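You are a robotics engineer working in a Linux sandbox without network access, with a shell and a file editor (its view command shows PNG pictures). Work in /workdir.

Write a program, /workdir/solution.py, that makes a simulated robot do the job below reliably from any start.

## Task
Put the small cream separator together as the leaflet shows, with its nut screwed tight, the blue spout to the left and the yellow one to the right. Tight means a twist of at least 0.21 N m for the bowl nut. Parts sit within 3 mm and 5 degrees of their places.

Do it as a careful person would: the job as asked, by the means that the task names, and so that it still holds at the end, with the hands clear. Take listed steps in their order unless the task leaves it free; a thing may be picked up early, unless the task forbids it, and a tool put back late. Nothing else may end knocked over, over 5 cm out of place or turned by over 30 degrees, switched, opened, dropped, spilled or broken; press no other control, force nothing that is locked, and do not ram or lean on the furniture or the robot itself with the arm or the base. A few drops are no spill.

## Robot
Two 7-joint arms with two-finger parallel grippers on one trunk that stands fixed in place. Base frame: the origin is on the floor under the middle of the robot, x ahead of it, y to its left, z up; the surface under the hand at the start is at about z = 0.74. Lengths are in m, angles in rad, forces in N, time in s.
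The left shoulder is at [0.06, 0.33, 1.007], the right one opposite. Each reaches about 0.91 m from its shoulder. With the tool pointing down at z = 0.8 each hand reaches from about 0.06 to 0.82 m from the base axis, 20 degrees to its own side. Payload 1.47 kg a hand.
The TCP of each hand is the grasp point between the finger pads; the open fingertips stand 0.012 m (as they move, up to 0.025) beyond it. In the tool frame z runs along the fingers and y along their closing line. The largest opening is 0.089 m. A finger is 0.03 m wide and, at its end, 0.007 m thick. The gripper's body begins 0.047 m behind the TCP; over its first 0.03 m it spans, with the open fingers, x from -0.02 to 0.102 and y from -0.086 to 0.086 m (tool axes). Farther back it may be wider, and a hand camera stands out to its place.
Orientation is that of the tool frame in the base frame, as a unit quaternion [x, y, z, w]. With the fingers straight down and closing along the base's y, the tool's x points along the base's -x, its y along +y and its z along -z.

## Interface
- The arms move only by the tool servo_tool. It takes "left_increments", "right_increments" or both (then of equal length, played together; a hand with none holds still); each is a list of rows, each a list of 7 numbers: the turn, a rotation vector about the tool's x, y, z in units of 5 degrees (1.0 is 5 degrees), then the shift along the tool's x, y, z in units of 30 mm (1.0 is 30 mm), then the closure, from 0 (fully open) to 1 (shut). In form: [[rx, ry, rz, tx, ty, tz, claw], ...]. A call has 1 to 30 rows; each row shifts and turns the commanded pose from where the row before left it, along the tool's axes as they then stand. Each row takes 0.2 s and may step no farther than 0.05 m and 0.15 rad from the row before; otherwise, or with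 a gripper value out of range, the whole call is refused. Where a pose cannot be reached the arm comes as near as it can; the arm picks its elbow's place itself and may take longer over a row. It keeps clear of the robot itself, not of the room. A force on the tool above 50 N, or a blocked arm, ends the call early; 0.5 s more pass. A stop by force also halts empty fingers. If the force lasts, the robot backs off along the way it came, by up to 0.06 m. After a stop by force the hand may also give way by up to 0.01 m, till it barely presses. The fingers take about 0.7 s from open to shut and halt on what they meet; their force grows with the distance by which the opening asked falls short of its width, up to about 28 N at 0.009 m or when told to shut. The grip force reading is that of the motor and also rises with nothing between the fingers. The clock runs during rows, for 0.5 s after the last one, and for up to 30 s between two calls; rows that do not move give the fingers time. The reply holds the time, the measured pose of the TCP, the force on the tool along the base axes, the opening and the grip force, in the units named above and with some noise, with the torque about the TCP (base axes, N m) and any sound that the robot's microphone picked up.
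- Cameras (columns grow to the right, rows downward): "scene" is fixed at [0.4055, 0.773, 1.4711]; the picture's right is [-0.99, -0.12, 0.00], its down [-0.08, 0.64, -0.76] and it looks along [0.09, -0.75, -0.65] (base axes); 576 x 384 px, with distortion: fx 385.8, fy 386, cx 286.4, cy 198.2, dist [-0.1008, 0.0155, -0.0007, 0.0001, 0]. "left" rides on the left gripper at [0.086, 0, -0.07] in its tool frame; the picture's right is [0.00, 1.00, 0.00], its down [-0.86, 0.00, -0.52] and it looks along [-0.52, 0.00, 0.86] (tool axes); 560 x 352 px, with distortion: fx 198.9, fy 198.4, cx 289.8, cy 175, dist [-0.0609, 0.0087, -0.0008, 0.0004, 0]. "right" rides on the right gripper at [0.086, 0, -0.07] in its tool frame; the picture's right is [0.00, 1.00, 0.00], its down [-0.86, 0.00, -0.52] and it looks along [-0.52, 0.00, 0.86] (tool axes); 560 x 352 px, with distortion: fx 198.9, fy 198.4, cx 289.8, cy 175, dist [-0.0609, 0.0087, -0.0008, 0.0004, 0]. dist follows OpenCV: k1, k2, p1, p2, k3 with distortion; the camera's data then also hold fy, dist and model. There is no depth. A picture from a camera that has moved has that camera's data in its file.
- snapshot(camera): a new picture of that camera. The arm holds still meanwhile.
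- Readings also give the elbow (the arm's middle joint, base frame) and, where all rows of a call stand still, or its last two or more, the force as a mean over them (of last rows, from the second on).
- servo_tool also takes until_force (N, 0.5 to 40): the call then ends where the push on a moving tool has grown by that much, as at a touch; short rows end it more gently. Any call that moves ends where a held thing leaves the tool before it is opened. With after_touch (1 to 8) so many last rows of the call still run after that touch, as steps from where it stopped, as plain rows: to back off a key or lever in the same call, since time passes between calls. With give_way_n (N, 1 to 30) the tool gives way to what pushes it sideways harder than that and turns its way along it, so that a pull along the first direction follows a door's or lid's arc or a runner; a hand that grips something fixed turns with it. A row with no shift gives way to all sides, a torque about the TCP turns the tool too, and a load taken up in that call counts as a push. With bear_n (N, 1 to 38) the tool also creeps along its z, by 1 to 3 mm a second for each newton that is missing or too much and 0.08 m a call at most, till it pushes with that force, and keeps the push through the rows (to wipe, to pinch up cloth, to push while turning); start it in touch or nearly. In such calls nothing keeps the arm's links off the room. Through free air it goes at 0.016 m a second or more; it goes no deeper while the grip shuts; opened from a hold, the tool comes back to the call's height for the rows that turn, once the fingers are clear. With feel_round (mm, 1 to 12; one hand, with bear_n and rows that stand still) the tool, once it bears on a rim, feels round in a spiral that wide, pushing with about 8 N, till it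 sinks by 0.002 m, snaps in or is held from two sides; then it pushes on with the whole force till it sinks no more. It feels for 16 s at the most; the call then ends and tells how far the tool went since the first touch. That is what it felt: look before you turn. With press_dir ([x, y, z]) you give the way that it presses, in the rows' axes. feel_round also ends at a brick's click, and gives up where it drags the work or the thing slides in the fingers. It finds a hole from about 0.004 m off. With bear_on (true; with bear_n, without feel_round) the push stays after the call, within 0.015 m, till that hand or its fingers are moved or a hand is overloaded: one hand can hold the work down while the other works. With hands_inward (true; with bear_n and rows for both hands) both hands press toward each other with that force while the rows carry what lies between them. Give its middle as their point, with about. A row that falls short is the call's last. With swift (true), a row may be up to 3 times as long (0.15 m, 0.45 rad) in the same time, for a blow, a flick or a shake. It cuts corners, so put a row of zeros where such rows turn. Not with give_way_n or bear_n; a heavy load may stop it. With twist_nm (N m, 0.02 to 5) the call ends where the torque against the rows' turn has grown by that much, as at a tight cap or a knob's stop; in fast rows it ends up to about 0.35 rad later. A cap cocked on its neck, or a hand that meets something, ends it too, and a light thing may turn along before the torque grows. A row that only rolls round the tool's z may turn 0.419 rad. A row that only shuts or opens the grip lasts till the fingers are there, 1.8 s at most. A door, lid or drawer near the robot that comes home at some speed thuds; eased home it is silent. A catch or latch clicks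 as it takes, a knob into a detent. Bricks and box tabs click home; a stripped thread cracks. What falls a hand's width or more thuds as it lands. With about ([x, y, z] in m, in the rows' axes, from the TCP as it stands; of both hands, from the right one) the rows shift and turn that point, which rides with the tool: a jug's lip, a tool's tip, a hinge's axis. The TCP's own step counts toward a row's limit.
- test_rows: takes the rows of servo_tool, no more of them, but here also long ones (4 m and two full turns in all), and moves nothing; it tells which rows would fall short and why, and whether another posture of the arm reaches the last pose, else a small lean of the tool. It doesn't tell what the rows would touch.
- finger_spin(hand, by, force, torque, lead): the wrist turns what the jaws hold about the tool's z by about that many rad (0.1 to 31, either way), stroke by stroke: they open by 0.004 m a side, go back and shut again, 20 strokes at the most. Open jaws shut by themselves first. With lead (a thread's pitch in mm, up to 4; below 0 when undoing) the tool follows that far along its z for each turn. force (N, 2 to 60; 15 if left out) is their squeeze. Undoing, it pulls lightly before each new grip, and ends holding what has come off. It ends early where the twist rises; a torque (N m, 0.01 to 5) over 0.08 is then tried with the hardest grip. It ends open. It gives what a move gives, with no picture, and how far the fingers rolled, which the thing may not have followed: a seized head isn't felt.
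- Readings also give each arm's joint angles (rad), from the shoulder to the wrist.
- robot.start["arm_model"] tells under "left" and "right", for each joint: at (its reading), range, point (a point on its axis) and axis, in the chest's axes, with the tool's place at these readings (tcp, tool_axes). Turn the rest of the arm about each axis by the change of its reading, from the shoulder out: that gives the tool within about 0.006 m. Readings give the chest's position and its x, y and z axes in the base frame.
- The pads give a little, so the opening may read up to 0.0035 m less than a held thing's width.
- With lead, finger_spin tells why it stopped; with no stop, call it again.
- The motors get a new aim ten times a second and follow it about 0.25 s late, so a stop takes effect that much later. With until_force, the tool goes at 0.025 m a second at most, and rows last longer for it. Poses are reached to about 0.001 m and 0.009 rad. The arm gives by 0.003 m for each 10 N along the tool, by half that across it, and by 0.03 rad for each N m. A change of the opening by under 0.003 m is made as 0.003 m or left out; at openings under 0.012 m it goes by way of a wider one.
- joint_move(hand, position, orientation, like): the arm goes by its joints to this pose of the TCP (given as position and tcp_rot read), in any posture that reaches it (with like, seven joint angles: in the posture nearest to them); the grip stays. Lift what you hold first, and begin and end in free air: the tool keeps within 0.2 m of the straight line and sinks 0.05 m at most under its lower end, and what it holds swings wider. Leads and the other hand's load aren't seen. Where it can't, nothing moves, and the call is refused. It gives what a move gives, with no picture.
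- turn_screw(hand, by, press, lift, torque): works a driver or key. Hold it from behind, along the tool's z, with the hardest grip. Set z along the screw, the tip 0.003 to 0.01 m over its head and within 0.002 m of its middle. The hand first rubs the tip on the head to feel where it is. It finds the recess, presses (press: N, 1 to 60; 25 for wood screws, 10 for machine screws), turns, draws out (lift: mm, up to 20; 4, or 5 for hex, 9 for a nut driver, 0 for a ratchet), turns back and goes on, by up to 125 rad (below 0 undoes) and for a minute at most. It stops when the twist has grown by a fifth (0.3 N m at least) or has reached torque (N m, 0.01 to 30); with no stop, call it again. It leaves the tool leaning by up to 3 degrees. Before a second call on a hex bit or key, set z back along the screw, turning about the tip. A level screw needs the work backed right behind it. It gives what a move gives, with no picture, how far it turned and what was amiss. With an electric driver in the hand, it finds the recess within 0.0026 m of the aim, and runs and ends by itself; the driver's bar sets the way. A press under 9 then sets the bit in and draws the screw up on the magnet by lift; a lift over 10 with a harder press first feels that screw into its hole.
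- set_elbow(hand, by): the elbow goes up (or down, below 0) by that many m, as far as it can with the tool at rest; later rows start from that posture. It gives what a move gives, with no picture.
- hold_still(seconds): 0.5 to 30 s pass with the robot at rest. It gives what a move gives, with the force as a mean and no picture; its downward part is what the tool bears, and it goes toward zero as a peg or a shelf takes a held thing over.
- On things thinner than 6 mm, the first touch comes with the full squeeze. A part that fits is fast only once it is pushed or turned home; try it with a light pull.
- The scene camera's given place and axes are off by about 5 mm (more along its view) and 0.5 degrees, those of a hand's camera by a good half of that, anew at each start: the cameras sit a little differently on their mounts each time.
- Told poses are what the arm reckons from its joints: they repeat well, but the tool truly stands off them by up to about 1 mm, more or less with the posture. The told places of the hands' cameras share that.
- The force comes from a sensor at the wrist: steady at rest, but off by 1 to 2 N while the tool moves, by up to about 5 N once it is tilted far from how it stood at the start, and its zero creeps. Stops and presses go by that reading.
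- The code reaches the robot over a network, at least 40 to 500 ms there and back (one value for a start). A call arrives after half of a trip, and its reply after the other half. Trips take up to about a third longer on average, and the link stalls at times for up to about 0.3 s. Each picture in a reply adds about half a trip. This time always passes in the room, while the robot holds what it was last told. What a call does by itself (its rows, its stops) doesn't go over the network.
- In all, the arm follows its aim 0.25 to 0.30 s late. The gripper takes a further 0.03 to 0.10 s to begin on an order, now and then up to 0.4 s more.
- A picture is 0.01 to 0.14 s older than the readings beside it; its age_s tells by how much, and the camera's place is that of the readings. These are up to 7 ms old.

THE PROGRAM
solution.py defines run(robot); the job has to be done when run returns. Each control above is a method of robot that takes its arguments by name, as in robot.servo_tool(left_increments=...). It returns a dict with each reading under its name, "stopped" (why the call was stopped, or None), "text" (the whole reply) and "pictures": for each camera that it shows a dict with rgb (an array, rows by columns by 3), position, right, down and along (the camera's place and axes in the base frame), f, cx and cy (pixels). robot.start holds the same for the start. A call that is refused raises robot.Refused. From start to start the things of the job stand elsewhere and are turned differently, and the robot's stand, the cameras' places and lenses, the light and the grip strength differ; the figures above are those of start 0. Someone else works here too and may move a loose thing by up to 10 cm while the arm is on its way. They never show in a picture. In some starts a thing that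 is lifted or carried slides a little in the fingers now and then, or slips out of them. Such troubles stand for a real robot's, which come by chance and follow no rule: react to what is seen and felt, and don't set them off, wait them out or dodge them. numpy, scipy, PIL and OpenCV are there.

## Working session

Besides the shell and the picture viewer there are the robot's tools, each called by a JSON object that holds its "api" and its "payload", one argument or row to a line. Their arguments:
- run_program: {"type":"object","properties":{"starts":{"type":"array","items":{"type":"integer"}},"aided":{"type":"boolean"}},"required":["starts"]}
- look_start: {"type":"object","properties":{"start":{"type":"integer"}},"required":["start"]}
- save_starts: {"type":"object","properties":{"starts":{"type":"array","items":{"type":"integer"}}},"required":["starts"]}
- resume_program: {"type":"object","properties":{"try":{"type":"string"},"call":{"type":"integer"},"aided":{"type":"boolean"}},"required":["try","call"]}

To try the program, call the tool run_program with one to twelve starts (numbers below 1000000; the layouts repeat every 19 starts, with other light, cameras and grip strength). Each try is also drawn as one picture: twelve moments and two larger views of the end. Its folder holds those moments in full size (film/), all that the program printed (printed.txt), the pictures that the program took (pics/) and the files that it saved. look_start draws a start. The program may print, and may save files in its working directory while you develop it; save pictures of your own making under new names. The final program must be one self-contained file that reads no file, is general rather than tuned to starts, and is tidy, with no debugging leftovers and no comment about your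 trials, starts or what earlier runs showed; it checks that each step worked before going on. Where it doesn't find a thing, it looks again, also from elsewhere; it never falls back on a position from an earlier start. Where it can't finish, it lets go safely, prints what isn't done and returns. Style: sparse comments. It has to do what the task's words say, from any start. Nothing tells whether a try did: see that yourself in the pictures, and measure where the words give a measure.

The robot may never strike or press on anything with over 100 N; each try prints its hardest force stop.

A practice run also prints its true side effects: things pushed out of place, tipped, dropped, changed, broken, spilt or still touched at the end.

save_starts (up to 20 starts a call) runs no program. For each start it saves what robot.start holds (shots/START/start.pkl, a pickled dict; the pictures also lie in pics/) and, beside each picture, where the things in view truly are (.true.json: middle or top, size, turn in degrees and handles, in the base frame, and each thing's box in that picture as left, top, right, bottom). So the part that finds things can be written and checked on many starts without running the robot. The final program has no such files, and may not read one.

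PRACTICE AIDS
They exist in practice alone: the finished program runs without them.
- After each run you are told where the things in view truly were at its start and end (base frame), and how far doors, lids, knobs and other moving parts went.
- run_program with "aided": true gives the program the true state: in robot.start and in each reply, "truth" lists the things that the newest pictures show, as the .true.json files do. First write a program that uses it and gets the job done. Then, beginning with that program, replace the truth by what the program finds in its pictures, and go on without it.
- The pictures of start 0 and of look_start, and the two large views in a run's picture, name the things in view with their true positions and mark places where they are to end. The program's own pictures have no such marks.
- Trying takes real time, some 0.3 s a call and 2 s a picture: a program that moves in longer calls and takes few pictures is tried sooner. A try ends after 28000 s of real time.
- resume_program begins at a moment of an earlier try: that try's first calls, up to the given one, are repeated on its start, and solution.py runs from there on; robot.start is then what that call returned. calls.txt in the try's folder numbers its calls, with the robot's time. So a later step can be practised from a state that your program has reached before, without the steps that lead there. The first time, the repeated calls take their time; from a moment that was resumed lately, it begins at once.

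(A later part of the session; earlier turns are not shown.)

```bash
cd /workdir; cat src/a.py src/b.py
```

```text
"""Assemble the small cream separator: find, pick, seat and check each part in the leaflet's order."""
from collections import Counter
from dataclasses import dataclass, replace
from functools import cache
from itertools import product

import cv2
import numpy as np
from scipy.optimize import least_squares
from scipy.spatial.transform import Rotation

MM = 0.001
TABLE = 0.74
UP = np.array([0.0, 0.0, 1.0])
PEG_SEAT = 0.0275
TUBE_RADIUS = 0.008
FULL_OPENING = 0.0889
CAMERA_PLACE = np.array([0.0862, 0.0, -0.0698])
CAMERA_AXES = Rotation.from_matrix(np.array([[0, 1, 0], [-0.8557, 0, -0.5174], [-0.5174, 0, 0.8557]]).T).as_matrix()
WOOD = np.array([135.0, 108.0, 82.0])


def turn(vector):
    return Rotation.from_rotvec(vector).as_matrix()


def wrap(angle):
    return (angle + np.pi) % (2 * np.pi) - np.pi


def heading(angle):
    return np.stack([np.cos(angle), np.sin(angle), 0 * angle], -1)


def norm(vectors):
    return np.linalg.norm(vectors, axis=-1)


class Shape:
    """A body of revolution, given in mm as (radius, height over its foot).

    rings: the circles it is spotted by; edges: further circles for fitting; face: circles that show its colour.
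    bright_rim: its circles bound a thin bright band, the inner one being given by a negative radius.
    under: the same for its underside, if it can lie upside down.
    """

    def __init__(self, colour, outline, rings, face, edges=(), bright_rim=False, under=None):
        self.bright_rim = bright_rim
        self.colour, self.spread = np.array(COLOURS[colour])
        self.outline, self.rings, self.face = np.array(outline) * MM, np.array(rings) * MM, np.array(face) * MM
        self.edges = np.array([*rings, *edges]) * MM
        self.radius, self.height = self.outline.max(0)
        self.under = under and Shape(colour, outline, **under)


# Mean and spread of log(R/G), log(B/G) and log brightness, all taken against the table's wood.
COLOURS = {
    'wood': [(0, 0, 0), (0.05, 0.07, 0.35)],
    'red': [(0.65, 0.12, -0.6), (0.25, 0.15, 0.6)],
    'grey': [(-0.14, 0.15, -0.66), (0.08, 0.09, 0.3)],
    'steel': [(-0.16, 0.18, 0.4), (0.08, 0.09, 0.55)],
    'copper': [(0.3, -0.3, -0.1), (0.14, 0.17, 0.6)],
    'brass': [(0.03, -0.45, 0.1), (0.12, 0.25, 0.7)],
    'blue': [(-0.65, 0.68, -0.4), (0.32, 0.24, 0.7)],
    'yellow': [(0.06, -1.0, -0.1), (0.13, 0.5, 0.7)],
    'white': [(-0.15, 0.15, 0.7), (0.07, 0.08, 0.3)],
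    'green': [(-0.64, -0.27, 0.0), (0.2, 0.16, 0.5)],
}
SPOUT = dict(outline=[(26.5, 23), (42, 5), (42, 0), (45, 0), (45, 6), (49, 6), (49, 28), (45.7, 28), (45, 7), (26.5, 24.8)],
             rings=[(49.1, 28.2), (45.7, 28.2), (26.5, 24.8)], face=[(31, 21), (38, 15), (47, 28)], edges=[(48.9, 6)],
             under=dict(rings=[(45, 0), (42, 0), (26.5, 23.5)], face=[(31, 18), (37, 11)], edges=[(49, 6), (49, 28)]))
SHAPES = {
    'separator': Shape('red', [(0, 166), (5, 166), (5, 92), (34, 92), (34, 97.5), (37.3, 97.5), (37.3, 85), (45.8, 85),
                               (45.8, 122), (50, 122), (50, 80), (30, 60), (30, 0)],
                       rings=[(50, 122.1), (45.75, 122), (37.3, 97.4)], face=[(47.5, 122), (45.5, 116)], edges=[(5, 166.5)]),
    'carrier': Shape('grey', [(6, 0), (27.7, 0), (27.7, 2), (15.2, 15.5), (9.6, 15.5), (9.6, 43), (8.6, 46), (6, 46)],
                     rings=[(27.7, 0.7)], face=[(12, 16), (18, 13), (23, 7)], edges=[(15.15, 15.5), (8.6, 46), (6.1, 46)]),
    'disc': Shape('steel', [(27.6, 0), (27.6, 2.5), (15, 16.8), (10.3, 16.8), (10.3, 14), (13, 14)],
                  rings=[(27.6, 2.5), (15, 16.8), (10.3, 16.8)], face=[(13, 16.8), (18, 13), (23, 7)]),
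    'necked disc': Shape('copper', [(27.5, 0), (27.5, 2.3), (15, 16.8), (13.6, 16.8), (13.6, 31), (10.3, 31), (10.3, 14)],
                         rings=[(27.5, 2.3), (13.6, 31), (10.25, 31)], face=[(12, 31), (18, 13), (23, 7)]),
    'hood': Shape('steel', [(33, 0), (33, 33), (19, 50), (19, 62), (6.3, 62), (6.3, 48), (16, 48), (31, 30)],
                  rings=[(19.1, 62), (6.3, 62), (33, 32.9)], face=[(10, 62), (15, 62), (26, 40)],
                  edges=[(33, 0), (18.9, 50.2)]),
    'nut': Shape('brass', [(6, 0), (14.7, 0), (14.7, 13), (6, 13)],
                 rings=[(14.8, 13), (5.9, 13.1)], face=[(9, 13), (12, 13)], edges=[(14.6, 0.1)]),
    'blue spout': Shape('blue', **SPOUT),
    'yellow spout': Shape('yellow', **SPOUT),
    'chamber': Shape('white', [(45, 0), (45, 6), (49, 6), (49, 8.7), (25.5, 18), (25.5, 44), (24.7, 46), (22.8, 46),
                               (22.8, 18), (0, 18), (0, 6), (42, 6), (42, 0)],
                     rings=[(49.25, 8.7), (24.7, 46.4)], face=[(32, 15), (38, 13), (44, 10)]),
    'float': Shape('green', [(0, 0), (20.6, 0), (20.6, 7.6), (6, 7.6), (6, 25.7), (0, 25.7)],
                   rings=[(20.6, 7.6)], face=[(3, 26), (11, 8), (17, 8)], edges=[(20.6, 0.9), (6, 25.7)]),
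    'tank': Shape('steel', [(0, 0), (29, 0), (29, 10), (52, 12), (66, 40), (66, 64), (64, 64), (64, 40), (50, 15), (0, 13)],
                  rings=[(66, 64)], face=[(20, 14), (35, 14), (50, 20)], edges=[(-64.3, 64)], bright_rim=True,
                  under=dict(rings=[(29, 0), (26, 0), (66.2, 64)], face=[(12, 0), (40, 11), (55, 18)])),
}


@dataclass(eq=False)
class Thing:
    """A part with the place of its foot's middle, and its axes: z up, x along a spout's tube."""
    name: str
    foot: np.ndarray
    axes: np.ndarray

    @property
    def shape(self):
        return SHAPES[self.name]

    @property
    def bearing(self):
        return np.arctan2(self.axes[1, 0], self.axes[0, 0])

    @property
    def height(self):
        return self.foot[2] - TABLE

    @property
    def lean(self):
        return np.arccos(np.clip(self.axes[2, 2], -1, 1))

    @property
    def inverted(self):
        return self.axes[2, 2] < 0

    @property
    def slant(self):
        """The least turn that takes the vertical along the part's axis."""
        return Rotation.align_vectors(self.axes[:, 2] * np.sign(self.axes[2, 2]), UP)[0].as_matrix()

    @property
    def span(self):
        """The heights of its lowest and its highest point over the table."""
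        r, z = self.shape.outline.T
        middle, half = self.height + z * self.axes[2, 2], r * np.sin(self.lean)
        return (middle - half).min(), (middle + half).max()

    @property
    def stacked(self):
        return self.span[0] > 0.06

    def side_to(self, eye):
        return self.shape.under if self.shape.under and (eye - self.foot) @ self.axes[:, 2] < 0 else self.shape

    def points(self, local):
        return self.foot + local @ self.axes.T

    def moved(self, change):
        return replace(self, foot=self.foot + change[:3], axes=turn(change[3:]) @ self.axes)

    def seen_from(self, place, axes):
        return replace(self, foot=(self.foot - place) @ axes, axes=axes.T @ self.axes)

    def carried_by(self, place, axes):
        return replace(self, foot=place + axes @ self.foot, axes=axes @ self.axes)

    def hides(self, points, eye):
        """Which lines from the points to the eye cut one of the cones that make up the body."""
        start = (points - self.foot) @ self.axes
        ray = (eye - points) @ self.axes
        length = norm(ray)
        ray = ray / length[:, None]
        (r0, z0), (r1, z1) = self.shape.outline.T[:, :, None], np.roll(self.shape.outline, -1, 0).T[:, :, None]
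        rise = np.where(abs(z1 - z0) < 1e-5, 1e-5, z1 - z0)
        slope = (r1 - r0) / rise
        u, v = r0 + slope * (start[:, 2] - z0), slope * ray[:, 2]
        a = (ray[:, :2] ** 2).sum(1) - v * v
        b = (start[:, :2] * ray[:, :2]).sum(1) - u * v
        square = b * b - a * ((start[:, :2] ** 2).sum(1) - u * u)
        t = (np.array([-1, 1])[:, None, None] * np.sqrt(np.maximum(square, 0)) - b) / (a + 1e-15)
        along = (start[:, 2] + t * ray[:, 2] - z0) / rise
        return ((square > 0) & (along >= 0) & (along <= 1) & (t > 3 * MM) & (t < length)).any((0, 1))


def standing(name, x, y, height=0.0, bearing=0.0, inverted=False):
    sign = -1 if inverted else 1
    return Thing(name, np.array([x, y, TABLE + height + inverted * SHAPES[name].height]), turn(bearing * UP) * [1, sign, sign])


def fingertip(opening):
    """How far the fingertips stand beyond the TCP."""
    return np.interp(opening, [0, 0.018, 0.036, 0.058, 0.075, 0.089], [0.0247, 0.0253, 0.0246, 0.0216, 0.0172, 0.0123])


def hand_boxes(opening):
    """The fingers, their links and the body as (low, high) corners in the tool frame."""
    y, z = opening / 2, fingertip(opening)
    side = np.array([[[-0.0155, y, z - 0.018], [0.0155, y + 0.007, z]],
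                     [[-0.0155, y, z - 0.041], [0.0155, y + 0.012, z - 0.018]],
                     [[-0.0155, y, z - 0.054], [0.0155, y + 0.019, z - 0.041]],
                     [[-0.018, 0.8 * y, -0.06], [0.018, y + 0.028, z - 0.054]],
                     [[-0.018, 0.5 * y, -0.08], [0.018, y + 0.042, z - 0.063]]])
    body = np.array([[[-0.038, -0.06, -0.16], [0.038, 0.06, -0.050]]])
    return np.concatenate([side, np.sort(side * [1, -1, 1], axis=1), body])


# ---------------------------------------------------------------- seeing

CLEARLY, FAINTLY = 0.3, 0.12


def tones(rgb):
    log = np.log(np.maximum(rgb, 0) / WOOD.astype(np.float32) + 0.03)
    return np.stack([log[..., 0] - log[..., 1], log[..., 2] - log[..., 1], log.mean(-1)], -1)


def likeness(tone, colour, spread):
    return np.exp(-0.5 * (((tone - colour) / spread) ** 2).sum(-1) / 1.5).astype(np.float32)


def edge_field(image):
    """Per pixel, the doubled angle of the colour gradient, as a vector whose length saturates at 1."""
    gx, gy = cv2.Sobel(image, cv2.CV_32F, 1, 0) / 8, cv2.Sobel(image, cv2.CV_32F, 0, 1) / 8
    xx, yy, xy = (gx * gx).sum(-1), (gy * gy).sum(-1), (gx * gy).sum(-1)
    return np.dstack([xx - yy, 2 * xy]) / (xx + yy + 60)[..., None]


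def circles(rings, count):
    """Points on the (radius, height) circles, and the tangents there."""
    angle = np.linspace(0, 2 * np.pi, count, endpoint=False)
    points = rings[:, :1, None] * heading(angle) + rings[:, 1:, None] * UP
    return points.reshape(-1, 3), np.tile(heading(angle + np.pi / 2), (len(rings), 1))


class View:
    """One picture of a hand camera, with the tool's pose when it was taken."""

    def __init__(self, picture, place, axes, opening, mount):
        self.lens, self.tool, self.opening = picture, (place, axes), opening
        self.image = cv2.GaussianBlur(picture['rgb'].astype(np.float32), (0, 0), 0.6)
        self.size = np.array(self.image.shape[1::-1])
        self.set_mount(mount)
        self.balance()
        self.tone, self.field = tones(self.image), edge_field(self.image)

    def set_mount(self, mount):
        place, axes = self.tool
        self.place = place + axes @ (CAMERA_PLACE + CAMERA_AXES @ mount[:3])
        self.axes = axes @ CAMERA_AXES @ turn(mount[3:])

    def balance(self):
        """Scale the colours so that the table's wood looks the same in every picture."""
        points = np.mgrid[0.4:0.76:0.012, -0.5:0.55:0.012, TABLE:1].reshape(3, -1).T
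        points = points[self.visible(points, [])]
        if len(points) > 50:
            rgb = self.sample(self.project(points))
            wooden = likeness(tones(rgb), 0, np.array([0.08, 0.1, 0.5])) > 0.4
            if wooden.sum() > 50:
                self.image *= (WOOD / np.median(rgb[wooden], 0)).astype(np.float32)

    def project(self, points):
        seen = (points - self.place) @ self.axes
        depth = np.maximum(seen[..., 2], 0.01)
        x, y = np.clip(seen[..., 0] / depth, -2, 2), np.clip(seen[..., 1] / depth, -2, 2)
        k1, k2, p1, p2, k3 = self.lens['dist']
        r2 = x * x + y * y
        scale = 1 + r2 * (k1 + r2 * (k2 + r2 * k3))
        return np.stack([self.lens['f'] * (x * scale + 2 * p1 * x * y + p2 * (r2 + 2 * x * x)) + self.lens['cx'],
                         self.lens['fy'] * (y * scale + p1 * (r2 + 2 * y * y) + 2 * p2 * x * y) + self.lens['cy']], -1)

    def sample(self, pixels, image=None, smooth=cv2.INTER_LINEAR):
        image, count = self.image if image is None else image, pixels.size // 2
        grid = np.zeros((count // 1024 + 1, 1024, 2), np.float32)
        grid.reshape(-1, 2)[:count] = pixels.reshape(-1, 2)
        values = cv2.remap(image, grid, None, smooth, borderMode=cv2.BORDER_REPLICATE)
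        return values.reshape(-1, image.shape[2])[:count].reshape(pixels.shape[:-1] + image.shape[2:])

    def visible(self, points, things, margin=MM):
        """Which points are in the picture and hidden neither by the hand nor by the things."""
        pixels = self.project(points)
        seen = ((pixels > 3) & (pixels < self.size - 4)).all(-1)
        place, axes = self.tool
        eye = (self.place - place) @ axes
        rate = 1 / ((points - place) @ axes - eye + 1e-12)
        for low, high in hand_boxes(self.opening):
            a, b = (low - margin - eye) * rate, (high + margin - eye) * rate
            enter, leave = np.minimum(a, b).max(-1), np.maximum(a, b).min(-1)
            seen &= (enter > leave) | (enter > 1) | (leave < 0)
        for thing in things:
            seen[seen] = ~thing.hides(points[seen], self.place)
        return seen

    def contour(self, thing, others, count=48):
        """The thing's circles as far as they are in sight, in its own frame."""
        points, tangents = circles(thing.side_to(self.place).edges, count)
        seen = self.visible(thing.points(points), [thing, *others])
        return points[seen], tangents[seen]

    def across(self, thing, points, tangents):
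        """Pixels of the thing's points, and the unit normals of its contour there."""
        pixels = self.project(thing.points(points))
        step = self.project(thing.points(points + 1e-4 * tangents)) - pixels
        return pixels, step[:, ::-1] * [1, -1] / (norm(step)[:, None] + 1e-12)

    def edge_match(self, thing, others, changes=np.zeros((1, 6))):
        """For each small change of the thing's pose, how well each point of its contour lies on an edge."""
        points, tangents = self.contour(thing, others)
        nx, ny = self.across(thing, points, tangents)[1].T
        moved = thing.foot + changes[:, None, :3] + points @ (turn(changes[:, 3:]) @ thing.axes).transpose(0, 2, 1)
        return (self.sample(self.project(moved), self.field) * np.c_[nx * nx - ny * ny, 2 * nx * ny]).sum(-1)

    def colour_match(self, shape, points):
        return likeness(self.sample(self.project(points), self.tone), shape.colour, shape.spread)

    def nearest_edges(self, pixels, normal, reach, rising):
        """The edge that lies nearest along each normal, and whether there is one; if asked, only dark to bright."""
        offsets = np.arange(-reach - 1, reach + 1.01, 0.5)
        line = pixels[:, None] + offsets[:, None] * normal[:, None]
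        profile = sum(self.sample(line + k * normal[:, None, ::-1] * [1, -1], smooth=cv2.INTER_CUBIC) for k in (-1, 0, 1))
        change = (profile[:, 2:] - profile[:, :-2]) / 3
        slope = norm(np.maximum(change, 0) if rising else change)
        before, here, after = slope[:, :-2], slope[:, 1:-1], slope[:, 2:]
        merit = (here >= before) * (here > after) * (here > 4) * np.sqrt(here) * np.exp(-(offsets[2:-2] / reach) ** 2)
        best = np.arange(len(pixels)), merit.argmax(1)
        fraction = 0.25 * (before - after)[best] / ((before - 2 * here + after)[best] - 1e-9)
        return pixels + (offsets[2:-2][best[1]] + np.clip(fraction, -0.5, 0.5))[:, None] * normal, merit[best] > 0

    def spot(self, thing, half, count):
        """The likeliest places of a standing part near where it is thought to be, by sliding its circles over level planes."""
        shape, step, up = thing.side_to(self.place), 1.5 * MM, thing.axes[:, 2]
        size = int((half + shape.radius) / step)
        grid = np.dstack([*np.mgrid[-size:size + 1, -size:size + 1][::-1] * step, np.zeros((2 * size + 1,) * 2)])
        grid += thing.foot
        span = int(shape.radius / step) + 2
        dy, dx = np.mgrid[-span:span + 1, -span:span + 1]
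        double, distance = 2 * np.arctan2(dy, dx), np.hypot(dx, dy)

        def slide(plane, radius, weight=1):
            ring = np.exp(-(distance - radius / step) ** 2)
            return cv2.filter2D(plane, -1, (ring * weight / ring.sum()).astype(np.float32))

        edges, colour = 0, 0
        for radius, z in shape.rings:
            field = edge_field(self.sample(self.project(grid + z * up)))
            edges += slide(field[..., 0], radius, np.cos(double)) + slide(field[..., 1], radius, np.sin(double))
        for radius, z in shape.face:
            colour += slide(self.colour_match(shape, grid + z * up), radius)
        score = edges / len(shape.rings) * (0.25 + colour / len(shape.face))
        peaks = np.argwhere((score == cv2.dilate(score, np.ones((15, 15)))) & (score > 0.08))
        peaks = peaks[np.argsort(-score[tuple(peaks.T)])[:count]]
        return [replace(thing, foot=grid[i, j]) for i, j in peaks]


def rate(thing, views, others=()):
    """How well the pictures show the thing there: near 0 for nothing, towards 1 for a clear sight."""
    edges, colours = [], []
    for view in views:
        face = thing.points(circles(thing.side_to(view.place).face, 24)[0])
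        edges.append(view.edge_match(thing, others)[0])
        colours.append(view.colour_match(thing.shape, face[view.visible(face, [thing, *others])]))
    edges, colours = np.concatenate(edges), np.concatenate(colours)
    return edges.sum() / (len(edges) + 12) * (0.2 + 0.8 * colours.sum() / (len(colours) + 6))


def fit(things, freedom, views, others=(), mount=None, reaches=(3, 2, 1.5)):
    """Move the things till their circles lie on the pictures' edges.

    freedom holds, for each thing, the directions (six numbers: shift and turn) in which it may move, each as long
    as is plausible. A given mount of the camera is corrected along with them, in place.
    """
    freedom = [np.reshape(f, (-1, 6)) for f in freedom] + [np.diag([4 * MM] * 3 + [0.007] * 3)[:0 if mount is None else 6]]
    splits = np.cumsum([len(f) for f in freedom])

    def posed(values):
        *changes, correction = [v @ f for v, f in zip(np.split(values, splits), freedom)]
        if mount is not None:
            mount[:] = correction
            for view in views:
                view.set_mount(mount)
        return [thing.moved(change) for thing, change in zip(things, changes)]

    def misfit(values):
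        now = posed(values)
        return np.concatenate([values] + [((view.project(now[k].points(points)) - target) * normal).sum(1) / 0.5
                                          for view, k, points, target, normal in pairs])

    values = np.r_[np.zeros(splits[-2]), [] if mount is None else mount / freedom[-1].diagonal()]
    for reach in reaches:
        now, pairs = posed(values), []
        for view in views:
            for k, thing in enumerate(now):
                points, tangents = view.contour(thing, [*now[:k], *now[k + 1:], *others])
                if len(points):
                    pixels, normal = view.across(thing, points, tangents)
                    target, found = view.nearest_edges(pixels, normal, reach, thing.side_to(view.place).bright_rim)
                    pairs.append((view, k, points[found], target[found], normal[found]))
        values = least_squares(misfit, values, loss='cauchy', f_scale=max(0.7, reach / 3), max_nfev=12).x
    return posed(values)


def shifts(x, y, z):
    return np.diag([x, y, z, 0, 0, 0])[:3] * MM


def lattice(*axes):
    """All sums of one multiple of each direction, given as (direction, multiples)."""
    directions, multiples = zip(*axes)
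    return np.stack(np.meshgrid(*multiples), -1).reshape(-1, len(axes)) @ np.array(directions)


def track(thing, changes, freedom, views, others=()):
    """The thing's pose in the pictures and its rating, by fitting from the few changes that suit it best."""
    penalty = 5 * norm(changes[:, :3]) + 0.3 * norm(changes[:, 3:])
    matches = np.hstack([view.edge_match(thing, others, changes) for view in views])
    best = np.argsort(matches.sum(1) / (matches.shape[1] + 1) - penalty)[-4:]
    found = [fit([thing.moved(change)], [freedom], views, others)[0] for change in changes[best]]
    ratings = np.array([rate(seen, views, others) for seen in found])
    k = np.argmax(ratings - 0.7 * penalty[best])
    return found[k], ratings[k]


def aim_tube(spout, views, others, span=np.pi):
    """The spout turned so that its x lies along the tube, or None where no tube is in sight."""
    angles = np.arange(-span, span, 0.005)
    along = heading(angles) @ spout.axes.T
    axis = spout.points(15 * MM * UP) + np.linspace(56, 96, 9)[:, None, None] * MM * along
    coloured = edges = seen = 0
    for view in views:
        visible = view.visible(axis, [spout, *others], margin=6 * MM)
        side = np.cross(along, axis - view.place)
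        side *= TUBE_RADIUS / norm(side)[..., None]
        for k in -1, 1:
            pixels = view.project(axis + k * side)
            dx, dy = np.moveaxis(view.project(axis + k * side + 1e-4 * along) - pixels, -1, 0)
            edge = (view.sample(pixels, view.field) * np.dstack([dy * dy - dx * dx, -2 * dx * dy])).sum(-1) / (dx * dx + dy * dy + 1e-12)
            edges += (visible * edge).sum(0)
            tone = view.sample(view.project(axis + 0.5 * k * side), view.tone)
            painted = likeness(tone, spout.shape.colour, spout.shape.spread) > np.maximum(0.2, likeness(tone, *COLOURS['wood']))
            coloured += (visible * painted).sum(0)
        seen += 2 * visible.sum(0)
    score = np.maximum(edges, 0) * coloured / (seen + 4) ** 2
    best = np.argmax(score)
    if score[best] < 0.25:
        return None
    weights = np.maximum(score - 0.6 * score[best], 0) * (abs(wrap(angles - angles[best])) < 0.1)
    x, y, _ = weights @ heading(angles)
    return replace(spout, axes=spout.axes @ turn(np.arctan2(y, x) * UP))


def overlaps(thing, others, share=0.8):
    return any(norm(thing.foot[:2] - other.foot[:2]) < share * (thing.shape.radius + other.shape.radius) for other in others)


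def candidates(name, views, others, centre=None, half=0.33, inverted=False):
    """Sightings of a standing part as (rating, thing), around centre or else under each camera."""
    found = []
    for view, height in product(views, (PEG_SEAT, 0) if 'disc' in name else (0,)):
        guess = standing(name, *(view.place if centre is None else centre)[:2], height, inverted=inverted)
        for thing in view.spot(guess, half, 7 if name == 'disc' else 3):
            if not overlaps(thing, others) and all(norm(thing.foot - known.foot) > 4 * MM for known in found):
                found.append(thing)
    found = [fit([thing], [shifts(4, 4, 0)], views, others)[0] for thing in found if rate(thing, views, others) > 0.08]
    return sorted(((rate(thing, views, others), thing) for thing in found), key=lambda pair: -pair[0])


def propped(name, views, others):
    """The best sighting, as (thing, rating), of a part that may have come to rest on or against something."""
    x, y, z, roll, pitch, _ = np.eye(6)
    wide, near, tilts = np.arange(-18, 19, 3) * MM, np.arange(-3, 4, 1.5) * MM, np.linspace(-0.8, 0.8, 9)
    moves, middle = lattice((x, wide), (y, wide), (z, wide[2:-2])), SHAPES[name].height / 2 * UP
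    guesses = [thing for view in views for thing in view.spot(standing(name, *view.place[:2], 0.012), 0.33, 3)
               if not overlaps(thing, others, 0.5)]
    tried, options = [], []
    for guess in sorted(guesses, key=lambda thing: -rate(thing, views, others)):
        if len(tried) < 5 and all(norm(guess.foot - other.foot) > 0.015 for other in tried):
            tried.append(guess)
    for guess, lean in product(tried, lattice((roll, tilts), (pitch, tilts))):
        if norm(lean) < 0.85:
            thing = guess.moved(np.r_[middle - turn(lean[3:]) @ middle, lean[3:]])
            thing = thing.moved(moves[sum(view.edge_match(thing, others, moves).sum(1) for view in views).argmax()])
            options.append((rate(thing, views, others), thing))
    changes = lattice((x, near), (y, near), (z, near), (roll, tilts[2:-2] / 4), (pitch, tilts[2:-2] / 4))
    found = [track(thing, changes, [*shifts(3, 3, 3), 0.05 * roll, 0.05 * pitch], views, others)
             for _, thing in sorted(options, key=lambda pair: -pair[0])[:4]]
    return max(found, key=lambda pair: pair[1], default=(None, 0))


def calibrate(separator, views, mount):
    """Correct the camera's mount so that all views agree on the separator, and return where that stands."""
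    rows, places = [], []
    for view in views:
        for thing in view.spot(separator, 0.04, 1):
            thing = fit([thing], [shifts(5, 5, 5)], [view], reaches=(5, 3, 2))[0]
            if rate(thing, [view]) > 0.25 and norm((thing.foot - view.place)[:2]) < 0.2:
                rows.append(np.c_[np.eye(3)[:, :2], -view.axes])
                places.append(thing.foot - TABLE * UP)
    if len(rows) < 3:
        return None
    x, y, *shift = np.linalg.lstsq(np.vstack(rows), np.concatenate(places), rcond=None)[0]
    mount[:3] += shift
    return fit([standing('separator', x, y)], [shifts(9, 9, 0)], views, mount=mount, reaches=(5, 3, 2, 1.5, 1.5))[0]
```

```bash
cd /workdir; cat src/c.py src/d.py; cat src/z.py; cat build.sh; cat dev/placetest.py
```

```text
# ---------------------------------------------------------------- moving

class Trouble(Exception):
    """A step went wrong in a way that is worth another try."""


def pointing(yaw, tilt=0.0):
    """Tool axes with the camera towards yaw and the fingertips leaning that way by tilt."""
    return turn(yaw * UP) @ turn([0, -tilt, 0]) @ np.diag([1.0, -1.0, -1.0])


def yaw_of(axes):
    return np.arctan2(axes[0, 1], -axes[1, 1])


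class Arm:
    REACH = 0.636

    def __init__(self, robot, side):
        self.robot, self.side = robot, side
        self.sign = 1 if side == 'left' else -1
        self.shoulder = np.add(robot.start['chest position'], robot.start['arm_model'][side]['point'][0])
        self.mount = np.zeros(6)
        self.read(robot.start)
        self.aim = self.pose
        self.claw = max(0.0, 1 - self.opening / FULL_OPENING)
        self.grasp = self.held = None
        self.parked = False

    def read(self, reply):
        self.reply = reply
        self.place = np.array(reply[f'{self.side}_position'])
        self.axes = Rotation.from_quat(reply[f'{self.side}_tcp_rot']).as_matrix()
        self.opening = reply[f'{self.side}_grip_width']

    @property
    def pose(self):
        return self.place, self.axes

    @property
    def load(self):
        return self.held.carried_by(*self.pose)

    def holding(self, thing):
        """The tool's pose at which the held part stands as the thing does."""
        axes = thing.axes @ self.held.axes.T
        return thing.foot - axes @ self.held.foot, axes

    def azimuth(self, place):
        return np.arctan2(*(place - self.shoulder)[1::-1])

    def roll(self, place, axes):
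        """The wrist's turn from the middle of its range, where the camera faces away from the shoulder."""
        return wrap(yaw_of(axes) - self.azimuth(place))

    def stretch(self, place, axes):
        """The distance from the shoulder to the wrist."""
        wrist = place - 0.2468 * axes[:, 2] - self.shoulder
        along = wrist @ axes[:, 2]
        return np.hypot(along, norm(wrist - along * axes[:, 2]) - 0.076)

    def within_reach(self, place, axes):
        while self.stretch(place, axes) > self.REACH + 4 * MM and norm((place - self.shoulder)[:2]) > 0.3:
            place = place - 2 * MM * heading(self.azimuth(place))
        return place, axes

    def move(self, *poses, step=0.04, **guard):
        """Go through the poses in straight lines. Tells whether a guard ended the move."""
        rows, (place, axes) = [], self.aim
        for goal, goal_axes in poses:
            rotation = Rotation.from_matrix(axes.T @ goal_axes).as_rotvec()
            count = max(1, int(np.ceil(max(norm(goal - place) / step, norm(rotation) / 0.13))))
            for _ in range(count):
                shift = axes.T @ (goal - place) / count
                rows.append([*map(float, rotation / count / np.radians(5)), *map(float, shift / 0.03), self.claw])
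                axes = axes @ turn(rotation / count)
            place = goal
        self.aim, self.parked = (place, axes), False
        for first in range(0, len(rows), 30):
            self.read(self.robot.servo_tool(**{f'{self.side}_increments': rows[first:first + 30]}, **guard))
            stopped, short = self.reply['stopped'], 'out of reach' in self.reply['text']
            if stopped or short or 'bear_n' in guard:
                self.aim = self.pose
            if self.grasp and self.opening < self.grasp.width / 3:
                self.grasp = None
                raise Trouble(f'the {self.held.name} slipped out of the fingers')
            if stopped and guard:
                return True
            if stopped or short and norm(self.place - place) > 5 * MM:
                raise Trouble(f'the {self.side} arm did not get there: {stopped or "out of reach"}')
        # The robot's own aim creeps away from the sum of the rows.
        self.aim = (self.aim[0] + self.place) / 2, Rotation.from_matrix([self.aim[1], self.axes]).mean().as_matrix()
        return False

    def route(self, place, axes):
        """Poses on the way to this one, within reach and without turning the wrist through its stop."""
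        start, start_axes = self.aim
        joint = self.sign * self.reply[f'{self.side}_joint angles'][6]
        first = self.azimuth(start) + joint + wrap(self.roll(start, start_axes) - joint)
        last = self.azimuth(place) + self.roll(place, axes)
        lean, end_lean = turn(-first * UP) @ start_axes, turn(-last * UP) @ axes
        change = Rotation.from_matrix(lean.T @ end_lean).as_rotvec()
        count = int(max(norm(place - start) / 0.036, (abs(last - first) + norm(change)) / 0.125)) + 1
        return [self.within_reach(start + t * (place - start), turn((first + t * (last - first)) * UP) @ lean @ turn(t * change))
                for t in np.linspace(0, 1, count + 1)[1:]]

    def travel(self, place, axes, level, feeling=False):
        """Go up to the level, across and down to the pose; if feeling, tells whether something was touched going down."""
        start, start_axes = self.aim
        if start[2] < level - 2 * MM:
            self.move(*self.route(np.r_[start[:2], level], start_axes))
        over = np.r_[place[:2], max(level, place[2])]
        down = [self.within_reach(over + t * (place - over), axes) for t in np.linspace(0, 1, int(norm(place - over) / 0.03) + 2)[1:]]
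        self.move(*self.route(over, axes), *([] if feeling else down))
        return feeling and self.move(*down, step=5 * MM, until_force=4)

    def rise(self, by, step=0.02, **guard):
        return self.move((self.aim[0] + by * UP, self.aim[1]), step=step, **guard)

    def lower(self, place, axes, gently=6 * MM):
        """Go down to the pose, the last part slowly. Tells whether something was touched."""
        start = self.aim[0]
        way = norm(place - start)
        left = np.r_[np.arange(0, gently, 1.5 * MM), np.arange(gently, way, 3.5 * MM)]
        return self.move(*((place + (start - place) * rest / way, axes) for rest in left[left < way][::-1]), until_force=3.5)

    def centre(self, point, over):
        """Bring a point that rides with the tool exactly over a place; the hop takes up the joints' slack."""
        for _ in range(3):
            error = (over - self.place - self.axes @ point) * [1, 1, 0]
            if norm(error) < 0.45 * MM:
                break
            place, axes = self.aim[0] + 0.8 * error, self.aim[1]
            self.move((place + 3 * MM * UP, axes), (place, axes), (place, axes))

    def set_opening(self, opening):
        self.claw = float(np.clip(1 - opening / FULL_OPENING, 0, 1))
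        self.move(self.aim)

    def wring(self, torque):
        """Grip, turn clockwise in small steps up to this torque or till the fingers slip, and tell the most that was reached."""
        zero, opening, most = self.reply[f'{self.side}_ft_torque'][2], self.opening, 0
        self.set_opening(0)
        for _ in range(14):
            self.move((self.aim[0], turn(-0.045 * UP) @ self.aim[1]))
            most = max(most, self.reply[f'{self.side}_ft_torque'][2] - zero)
            if most >= torque:
                break
        self.set_opening(opening)
        return most

    def look(self):
        self.read(self.robot.hold_still(seconds=0.5))
        picture = self.robot.snapshot(camera=self.side)['pictures'][self.side]
        return View(picture, *self.pose, self.opening, self.mount)

    def look_twice(self):
        """Pictures from here and from farther back, which together tell heights."""
        first, (place, axes) = self.look(), self.aim
        self.move(self.within_reach(place - 0.06 * heading(yaw_of(axes)), axes))
        return [first, self.look()]

    def let_go(self):
        grasp, self.grasp = self.grasp, None
        self.set_opening(self.opening + grasp.release)

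    def face_inward(self, meeting):
        """Stand beside the meeting place with the fingers towards the other hand."""
        beside = meeting + [0, self.sign * 0.17, 0]
        self.travel(beside, pointing(0), beside[2])
        self.move((beside, turn([-self.sign * np.pi / 2, 0, 0]) @ pointing(0)))

    def face_down(self, meeting):
        (place, axes), beside = self.aim, meeting + [0, self.sign * 0.17, 0]
        if axes[2, 2] > -0.9 and norm(place - beside) < 0.25:
            self.move((place - 0.04 * axes[:, 2], axes), (beside, axes), (beside, pointing(0)))

    def park(self):
        if not self.parked:
            place = np.array([0.26, self.sign * 0.48, 1.08])
            self.travel(place, pointing(0), max(1.06, self.aim[0][2]))
            self.parked = True


# ---------------------------------------------------------------- planning

@dataclass
class Grasp:
    """Lengths in mm. The pads meet the part at a height over its foot, and at a depth behind the fingertips."""
    width: float
    height: float
    depth: float
    approach: float = 16
    release: float = 7
    ahead: float = 0
    aside: float = 0
    pick_tilt: float = 20
    seat_tilt: float = 20
    cost: float = 0

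    def __post_init__(self):
        for length in 'width', 'height', 'depth', 'approach', 'release', 'ahead', 'aside':
            setattr(self, length, getattr(self, length) * MM)

    def contact(self):
        return (fingertip(self.width) - self.depth) * UP

    def pose(self, thing, yaw, tilt):
        slant = thing.slant
        axes = slant @ pointing(yaw, tilt)
        contact = thing.points(self.height * UP) - self.ahead * slant @ heading(yaw) - self.aside * axes[:, 1]
        return contact - axes @ self.contact(), axes

    def opening(self, thing):
        return self.width + (self.release + 2 * MM if thing.stacked else self.approach)


SPOUT_GRASPS = [Grasp(16, 15, 9, ahead=68, pick_tilt=15, seat_tilt=10),
                *(Grasp(5.5, 24, 3.5, 7, 7, aside=side * 46.3, pick_tilt=15, seat_tilt=15, cost=1.5) for side in (1, -1))]
GRASPS = {
    'carrier': [Grasp(19.4, 34, 10, pick_tilt=35)],
    'disc': [Grasp(54.7, 1.2, 4.4, approach=14, release=5, seat_tilt=10),
             Grasp(54.7, 1.2, 1.0, approach=8, release=5, pick_tilt=0, cost=9)],
    'necked disc': [Grasp(27, 25, 6, pick_tilt=25)],
    'hood': [Grasp(36.5, 56, 6, pick_tilt=25)],
    'nut': [Grasp(29.6, 8.5, 4.5, pick_tilt=10, seat_tilt=10)],
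    'blue spout': SPOUT_GRASPS,
    'yellow spout': SPOUT_GRASPS,
    'chamber': [Grasp(52, 35, 10, pick_tilt=25, seat_tilt=25)],
    'float': [Grasp(12.9, 22, 4, release=3.6, pick_tilt=40, seat_tilt=0)],
    'tank': [Grasp(6, 56, 8, 20, 9, aside=side * 62.5, pick_tilt=25, seat_tilt=25) for side in (1, -1)],
}
UNDER_SPOUT_GRASPS = [SPOUT_GRASPS[0], *(Grasp(27.2, 24, 3, 8, 7, aside=side * 35.4, pick_tilt=0, cost=1.5) for side in (1, -1))]
UNDER_GRASPS = {'blue spout': UNDER_SPOUT_GRASPS, 'yellow spout': UNDER_SPOUT_GRASPS, 'tank': [Grasp(58, 4.5, 4.5, pick_tilt=15)]}


def grasps(thing):
    return (UNDER_GRASPS if thing.inverted else GRASPS)[thing.name]


@dataclass
class Plan:
    cost: float
    arm: Arm
    grasp: Grasp = None
    tilt: float = 0
    yaw: float = 0
    goal: Thing = None


def cheapest(plans):
    return min((plan for plan in plans if plan.cost < np.inf), key=lambda plan: plan.cost, default=None)


def posts(things, pegs):
    """Upright cylinders (x, y, radius, top) that enclose what stands on the table."""
    found = [(*peg, radius, TABLE + top) for peg in pegs for radius, top in ((0.009, 0.048), (0.05, 0.012))]
    for thing in things:
        x, y, z = thing.foot
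        for radius, height in thing.shape.outline[thing.shape.outline[:, 0] > 0]:
            middle = thing.points(height * UP)
            found.append((*middle[:2], radius, middle[2] + radius * np.sin(thing.lean)))
        if thing.name == 'separator':
            found += [(x, y, 0.08, z + 0.012), (x + 0.06, y, 0.035, z + 0.076), (x + 0.09, y, 0.025, z + 0.05)]
        found += tube_posts(thing)
    return np.array(found).reshape(-1, 4)


def tube_posts(thing):
    along = np.arange(0.055, 0.1, 0.01) if 'spout' in thing.name else []
    return [(x, y, 0.009, z + 0.008) for x, y, z in (thing.points(np.array([r, 0, 0.015])) for r in along)]


@cache
def hand_points(opening):
    """Points on the lower faces of the fingers, the hand, its camera, the box on its back and the wrist."""
    boxes = [*hand_boxes(opening), [[0.04, -0.025, -0.1], [0.105, 0.025, -0.05]], [[-0.06, -0.03, -0.13], [-0.03, 0.03, -0.083]]]
    faces = [(low, high, 0.013) for low, high in boxes] + [([-0.13, -0.08], [0.045, 0.08, -0.195], 0.03)]
    return np.concatenate([np.stack(np.meshgrid(*(np.linspace(low[k], high[k], int((high[k] - low[k]) / step) + 2) for k in (0, 1)),
                                                high[2]), -1).reshape(-1, 3) for low, high, step in faces])


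def clearance(points, obstacles):
    obstacles = obstacles[norm(obstacles[:, :2] - points[:, :2].mean(0)) < obstacles[:, 2] + 1.5 * (obstacles[:, 3] - TABLE) + 0.1]
    beside = norm(points[:, None, :2] - obstacles[:, :2]) - obstacles[:, 2]
    return np.maximum(beside, points[:, None, 2] - obstacles[:, 3]).min(initial=1)


class Planner:
    """Chooses the hand, the grasp and the tool's yaw and tilt with which a part gets from here to there."""
    YAWS = np.radians(np.arange(-180, 180, 10))

    def __init__(self, arms, others, pegs, back, failed, least_room):
        self.arms, self.posts, self.back = arms, posts(others, pegs), back
        self.failed, self.least_room = failed, least_room

    def cost(self, arm, grasp, thing, pose):
        place, axes = pose
        stacked = thing.stacked
        headroom = 0.045 + max(0, 0.14 - thing.height) if stacked else 0.075
        stretch = max(arm.stretch(place, axes), arm.stretch(place + headroom * UP, axes))
        roll = abs(arm.roll(place, axes))
        if stretch > arm.REACH or roll > 2.35 or arm.sign * place[1] < -0.2:
            return np.inf
        cost = 30 * max(0, stretch - 0.58) + 20 * max(0, 0.25 - stretch) + 0.15 * roll ** 2
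        cost += sum(4 for other, (there, way) in self.failed if other is arm and norm(there - place) < 0.03 and way[:, 1] @ axes[:, 1] > 0.9)
        if stacked:
            return cost
        points = place + hand_points(grasp.opening(thing)) @ axes.T
        room = clearance(points, np.vstack([self.posts, *(tube_posts(thing) if grasp.aside else [])]))
        overhang = (points[:, 0] - 0.5 * (points[:, 2] - TABLE)).max() - self.back
        return cost + 250 * max(0, 0.014 - room) + 40 * max(0, overhang) if room > self.least_room else np.inf

    def best(self, thing, goal):
        """The cheapest plan, or None. Only a spout has to end with the goal's bearing."""
        plans = []
        for arm, grasp in product(self.arms, grasps(thing)):
            if grasp.depth > grasp.height and min(thing.height, goal.height) < 0.02:
                continue
            most = min(grasp.pick_tilt, grasp.seat_tilt) if goal.stacked else grasp.pick_tilt
            for tilt in np.radians(np.arange(0, most + 1, 5)):
                picks = [(self.cost(arm, grasp, thing, grasp.pose(thing, yaw, tilt)), yaw)
                         for yaw in ([thing.bearing + np.pi] if grasp.ahead else self.YAWS)]
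                if 'spout' in thing.name:
                    options = [(*pick, goal.bearing - thing.bearing) for pick in picks]
                else:
                    options = [(*min(picks), end - min(picks)[1]) for end in self.YAWS]
                for cost, yaw, swing in options:
                    if cost < np.inf:
                        end = standing(goal.name, *goal.foot[:2], goal.span[0], thing.bearing + swing, goal.inverted)
                        cost += self.cost(arm, grasp, end, grasp.pose(end, yaw + swing, tilt))
                        plans.append(Plan(cost + grasp.cost + 3 * tilt + 0.1 * abs(wrap(swing)), arm, grasp, tilt, yaw, end))
        return cheapest(plans)

    def fits(self, thing, margin=0.012):
        """Whether the thing can stand there."""
        own = posts([thing], [])
        return (norm(own[:, None, :2] - self.posts[:, :2]) - own[:, None, 2] - self.posts[:, 2]).min() > margin

    def by_way_of(self, thing, goal, spots):
        """The cheapest plan to a spot on the table from which the goal can be reached, or None."""
        plans = []
        for x, y in spots if self.best(thing, thing) else []:
            for swing in (0, -0.8, 0.8) if 'spout' in thing.name else (0,):
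                rest = standing(thing.name, x, y, bearing=goal.bearing + swing)
                first = self.fits(rest) and self.best(thing, rest)
                second = first and self.best(first.goal, goal)
                if second:
                    plans.append(replace(first, cost=first.cost + second.cost))
            if len(plans) >= 4:
                break
        return cheapest(plans)

    def resting_place(self, arm, spots):
        """Where and how this arm can best stand what it holds on the table, or None."""
        plans = []
        for x, y in spots:
            rests = [standing(arm.held.name, x, y, 0, bearing, arm.load.inverted) for bearing in self.YAWS[::2]]
            plan = cheapest([Plan(self.cost(arm, arm.grasp, rest, arm.holding(rest)), arm, goal=rest) for rest in rests if self.fits(rest)])
            plans += [plan] if plan else []
            if len(plans) >= 12:
                break
        return cheapest(plans).goal if plans else None


# ---- practice wrapper
import pickle, traceback, time
NAMES={'disc carrier':'carrier','cone disc':'disc','necked disc':'necked disc','bowl hood':'hood','bowl nut':'nut','milk spout':'blue spout','cream spout':'yellow spout','float chamber':'chamber','milk float':'float','milk tank':'tank'}
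LOG=[]; NOTES=[]; TRUTH=[[]]
def fmt(x):
    if isinstance(x,(float,np.floating)): return f'{x:.3f}' if abs(x)<1 else f'{x:.1f}'
    if isinstance(x,np.ndarray) and x.ndim==1: return '['+' '.join((f"{v:.4f}" if 0.735<x[-1]<1.0 and 0.25<x[0]<0.9 and len(x)==3 and abs(x[1])<.6 and (abs(x[-1]-.74)<1e-4 or abs(x[-1]-.7675)<1e-4) else f"{v:.1f}") for v in x)+']'
    if isinstance(x,(list,tuple)): return '('+' '.join(fmt(v) for v in x)+')'
    return str(x)
def note(*a):
    NOTES.append(f'{len(LOG)} '+' '.join(fmt(x) for x in a))
def truth_note(arm,thing):
    c=thing.points(np.array([0.026 if 'spout' in thing.name else 0,0,thing.shape.height/2]))
    l=[t for t in TRUTH[0] if NAMES.get(t['name'])==thing.name]
    if l:
        t=min(l,key=lambda t:norm(np.array(t['centre'])-c)); note('      truth-est',(np.array(t['centre'])-c)*1e3,'tilt',t.get('tilt'),'yaw',t.get('yaw'))
KEPT=[]
def keep(tag,x,arm):
    if isinstance(x,Thing): KEPT.append((len(LOG),tag,arm.side,(x.name,x.foot.copy(),x.axes.copy()),vars(arm.grasp) if arm.grasp else None))
class Logged:
    def __init__(s,r): s.r=r; s.start=r.start; s.Refused=r.Refused
    def __getattr__(s,n):
        def call(**k):
            out=getattr(s.r,n)(**k); LOG.append((n,k,out))
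            if out.get('truth'): TRUTH[0]=out['truth']
            st=out.get('stopped')
            if st and 'changed by as much' not in st and n!='finger_spin': note('STOPPED',st)
            if 'out of reach' in out.get('text','') or 'sound' in out.get('text',''): note('TEXT',[l[:200] for l in out['text'].split('\n') if 'out of reach' in l or 'sound' in l])
            return out
        return call
real_run=run
def run(robot):
    t0=time.time()
    try: real_run(Logged(robot))
    except Exception: note(traceback.format_exc()); print(traceback.format_exc()[-600:])
    finally:
        note('END real',time.time()-t0,'cpu',time.process_time())
        open('notes.txt','w').write('\n'.join(NOTES)+'\n')
        pickle.dump(KEPT,open('kept.pkl','wb'))
        pickle.dump((dict(robot.start),LOG),open('log.pkl','wb'))
        print('troubles',[n.split(' (')[0].replace('TROUBLE ','') for n in NOTES if 'TROUBLE' in n and 'dropped' not in n][:8])
#!/bin/bash
cd /workdir
if [ "$1" = final ]; then cat src/[a-e].py | grep -v '# DEV$' > solution.py; else cat src/[a-e].py src/z.py > solution.py; fi
python -m py_compile solution.py && wc -l solution.py

import random
_print = print
def print(*a):
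    if not str(a[0]).startswith(('Looking', 'The nut')): _print(*a)
DONE = set(); STATE = dict(last=None); SEEN = {}
_seat = Job.seat
def seat(self, arm, goal, step):
    if step.name in DONE or step.name == 'disc': return _seat(self, arm, goal, step)
    DONE.add(step.name); r = arm.held.shape.radius; pegs = np.array(self.pegs)
    mid = pegs.mean(0); u, v = np.linalg.svd(pegs - mid)[2]
    for _ in range(3000):
        kind = RNG.choice(['edge', 'board', 'part', 'base'])
        if kind == 'edge':
            a, b = (RNG.uniform(-0.12, 0.12), RNG.choice([-1, 1]) * (0.085 + RNG.uniform(0.1, 0.7) * r)) if RNG.random() < 0.6 else (RNG.choice([-1, 1]) * (0.128 + RNG.uniform(0.1, 0.7) * r), RNG.uniform(-0.08, 0.08))
            p = mid + a * u + b * v
        elif kind == 'board': p = mid + RNG.uniform(-0.11, 0.11) * u + RNG.uniform(-0.07, 0.07) * v
        elif kind == 'part':
            if not self.loose: continue
            o = RNG.choice(self.loose); p = o.foot[:2] + heading(RNG.uniform(0, 6.3))[:2] * (r + o.shape.radius) * RNG.uniform(0.65, 0.85)
            if o.shape.height > 0.03 or o.height > 0.01: continue
        else:
            if r < 0.04: continue
            p = self.centre[:2] + heading(np.pi / 4 + np.pi / 2 * RNG.randrange(4))[:2] * (0.056 + r)
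        if kind in ('edge', 'board') and any(norm(p - o.foot[:2]) < r + o.shape.radius for o in self.loose): continue
        if kind != 'base' and norm(p - self.centre[:2]) < 0.16 or p[0] > self.centre[0] + 0.14 or p[0] < self.centre[0] - 0.14: continue
        h = 0.03 if kind != 'base' else self.top + 0.02
        if kind != 'base' and (norm(pegs - p).min() < r + 0.03): h = 0.052
        rest = standing(step.name, *p, h, goal.bearing); place, axes = arm.holding(rest)
        if arm.stretch(place, axes) < 0.61 and abs(arm.roll(place, axes)) < 2.3 and arm.sign * place[1] > -0.18: break
    else: return _seat(self, arm, goal, step)
    arm.travel(place, axes, max(self.level, place[2] + self.top + 0.02 - h), feeling=True)
    arm.let_go(); arm.rise(0.08); STATE['last'] = step.name; SEEN.clear()
    raise Trouble(f'dropped {step.name} {kind}')
Job.seat = seat
_getattr = Logged.__getattr__
def getattr_(s, n):
    call = _getattr(s, n)
    def wrapped(**k):
        out = call(**k)
        for t in out.get('truth') or []: SEEN[NAMES.get(t['name'])] = t
        return out
    return wrapped
Logged.__getattr__ = getattr_
_survey = Job.survey
def survey(self, fresh=True):
    first = len(LOG); _survey(self, fresh)
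    name = STATE['last']; STATE['last'] = None
    if name:
        t = SEEN.get(name); found = [x for x in self.loose if x.name == name]
        note(f"LANDED {name} from {first} {t and (t['centre'], t.get('tilt'))} found {[(fmt(x.points(x.shape.height / 2 * UP) * 1e3), round(np.degrees(x.lean))) for x in found]}")
        if not found and self.todo[0].name == name: skip(self)
def skip(self):
    name = self.todo[0].name; note('SKIP', name)
    if name in ('blue spout', 'yellow spout', 'chamber', 'carrier', 'hood'): raise LookupError('test over')
    self.stack.append(self.stack[-1]); self.loose = [x for x in self.loose if x.name != name]
Job.survey = survey
_run = run
def run(robot):
    global RNG
    RNG = random.Random(str(robot.start['left_position']) + 'b')
    _run(robot)
```

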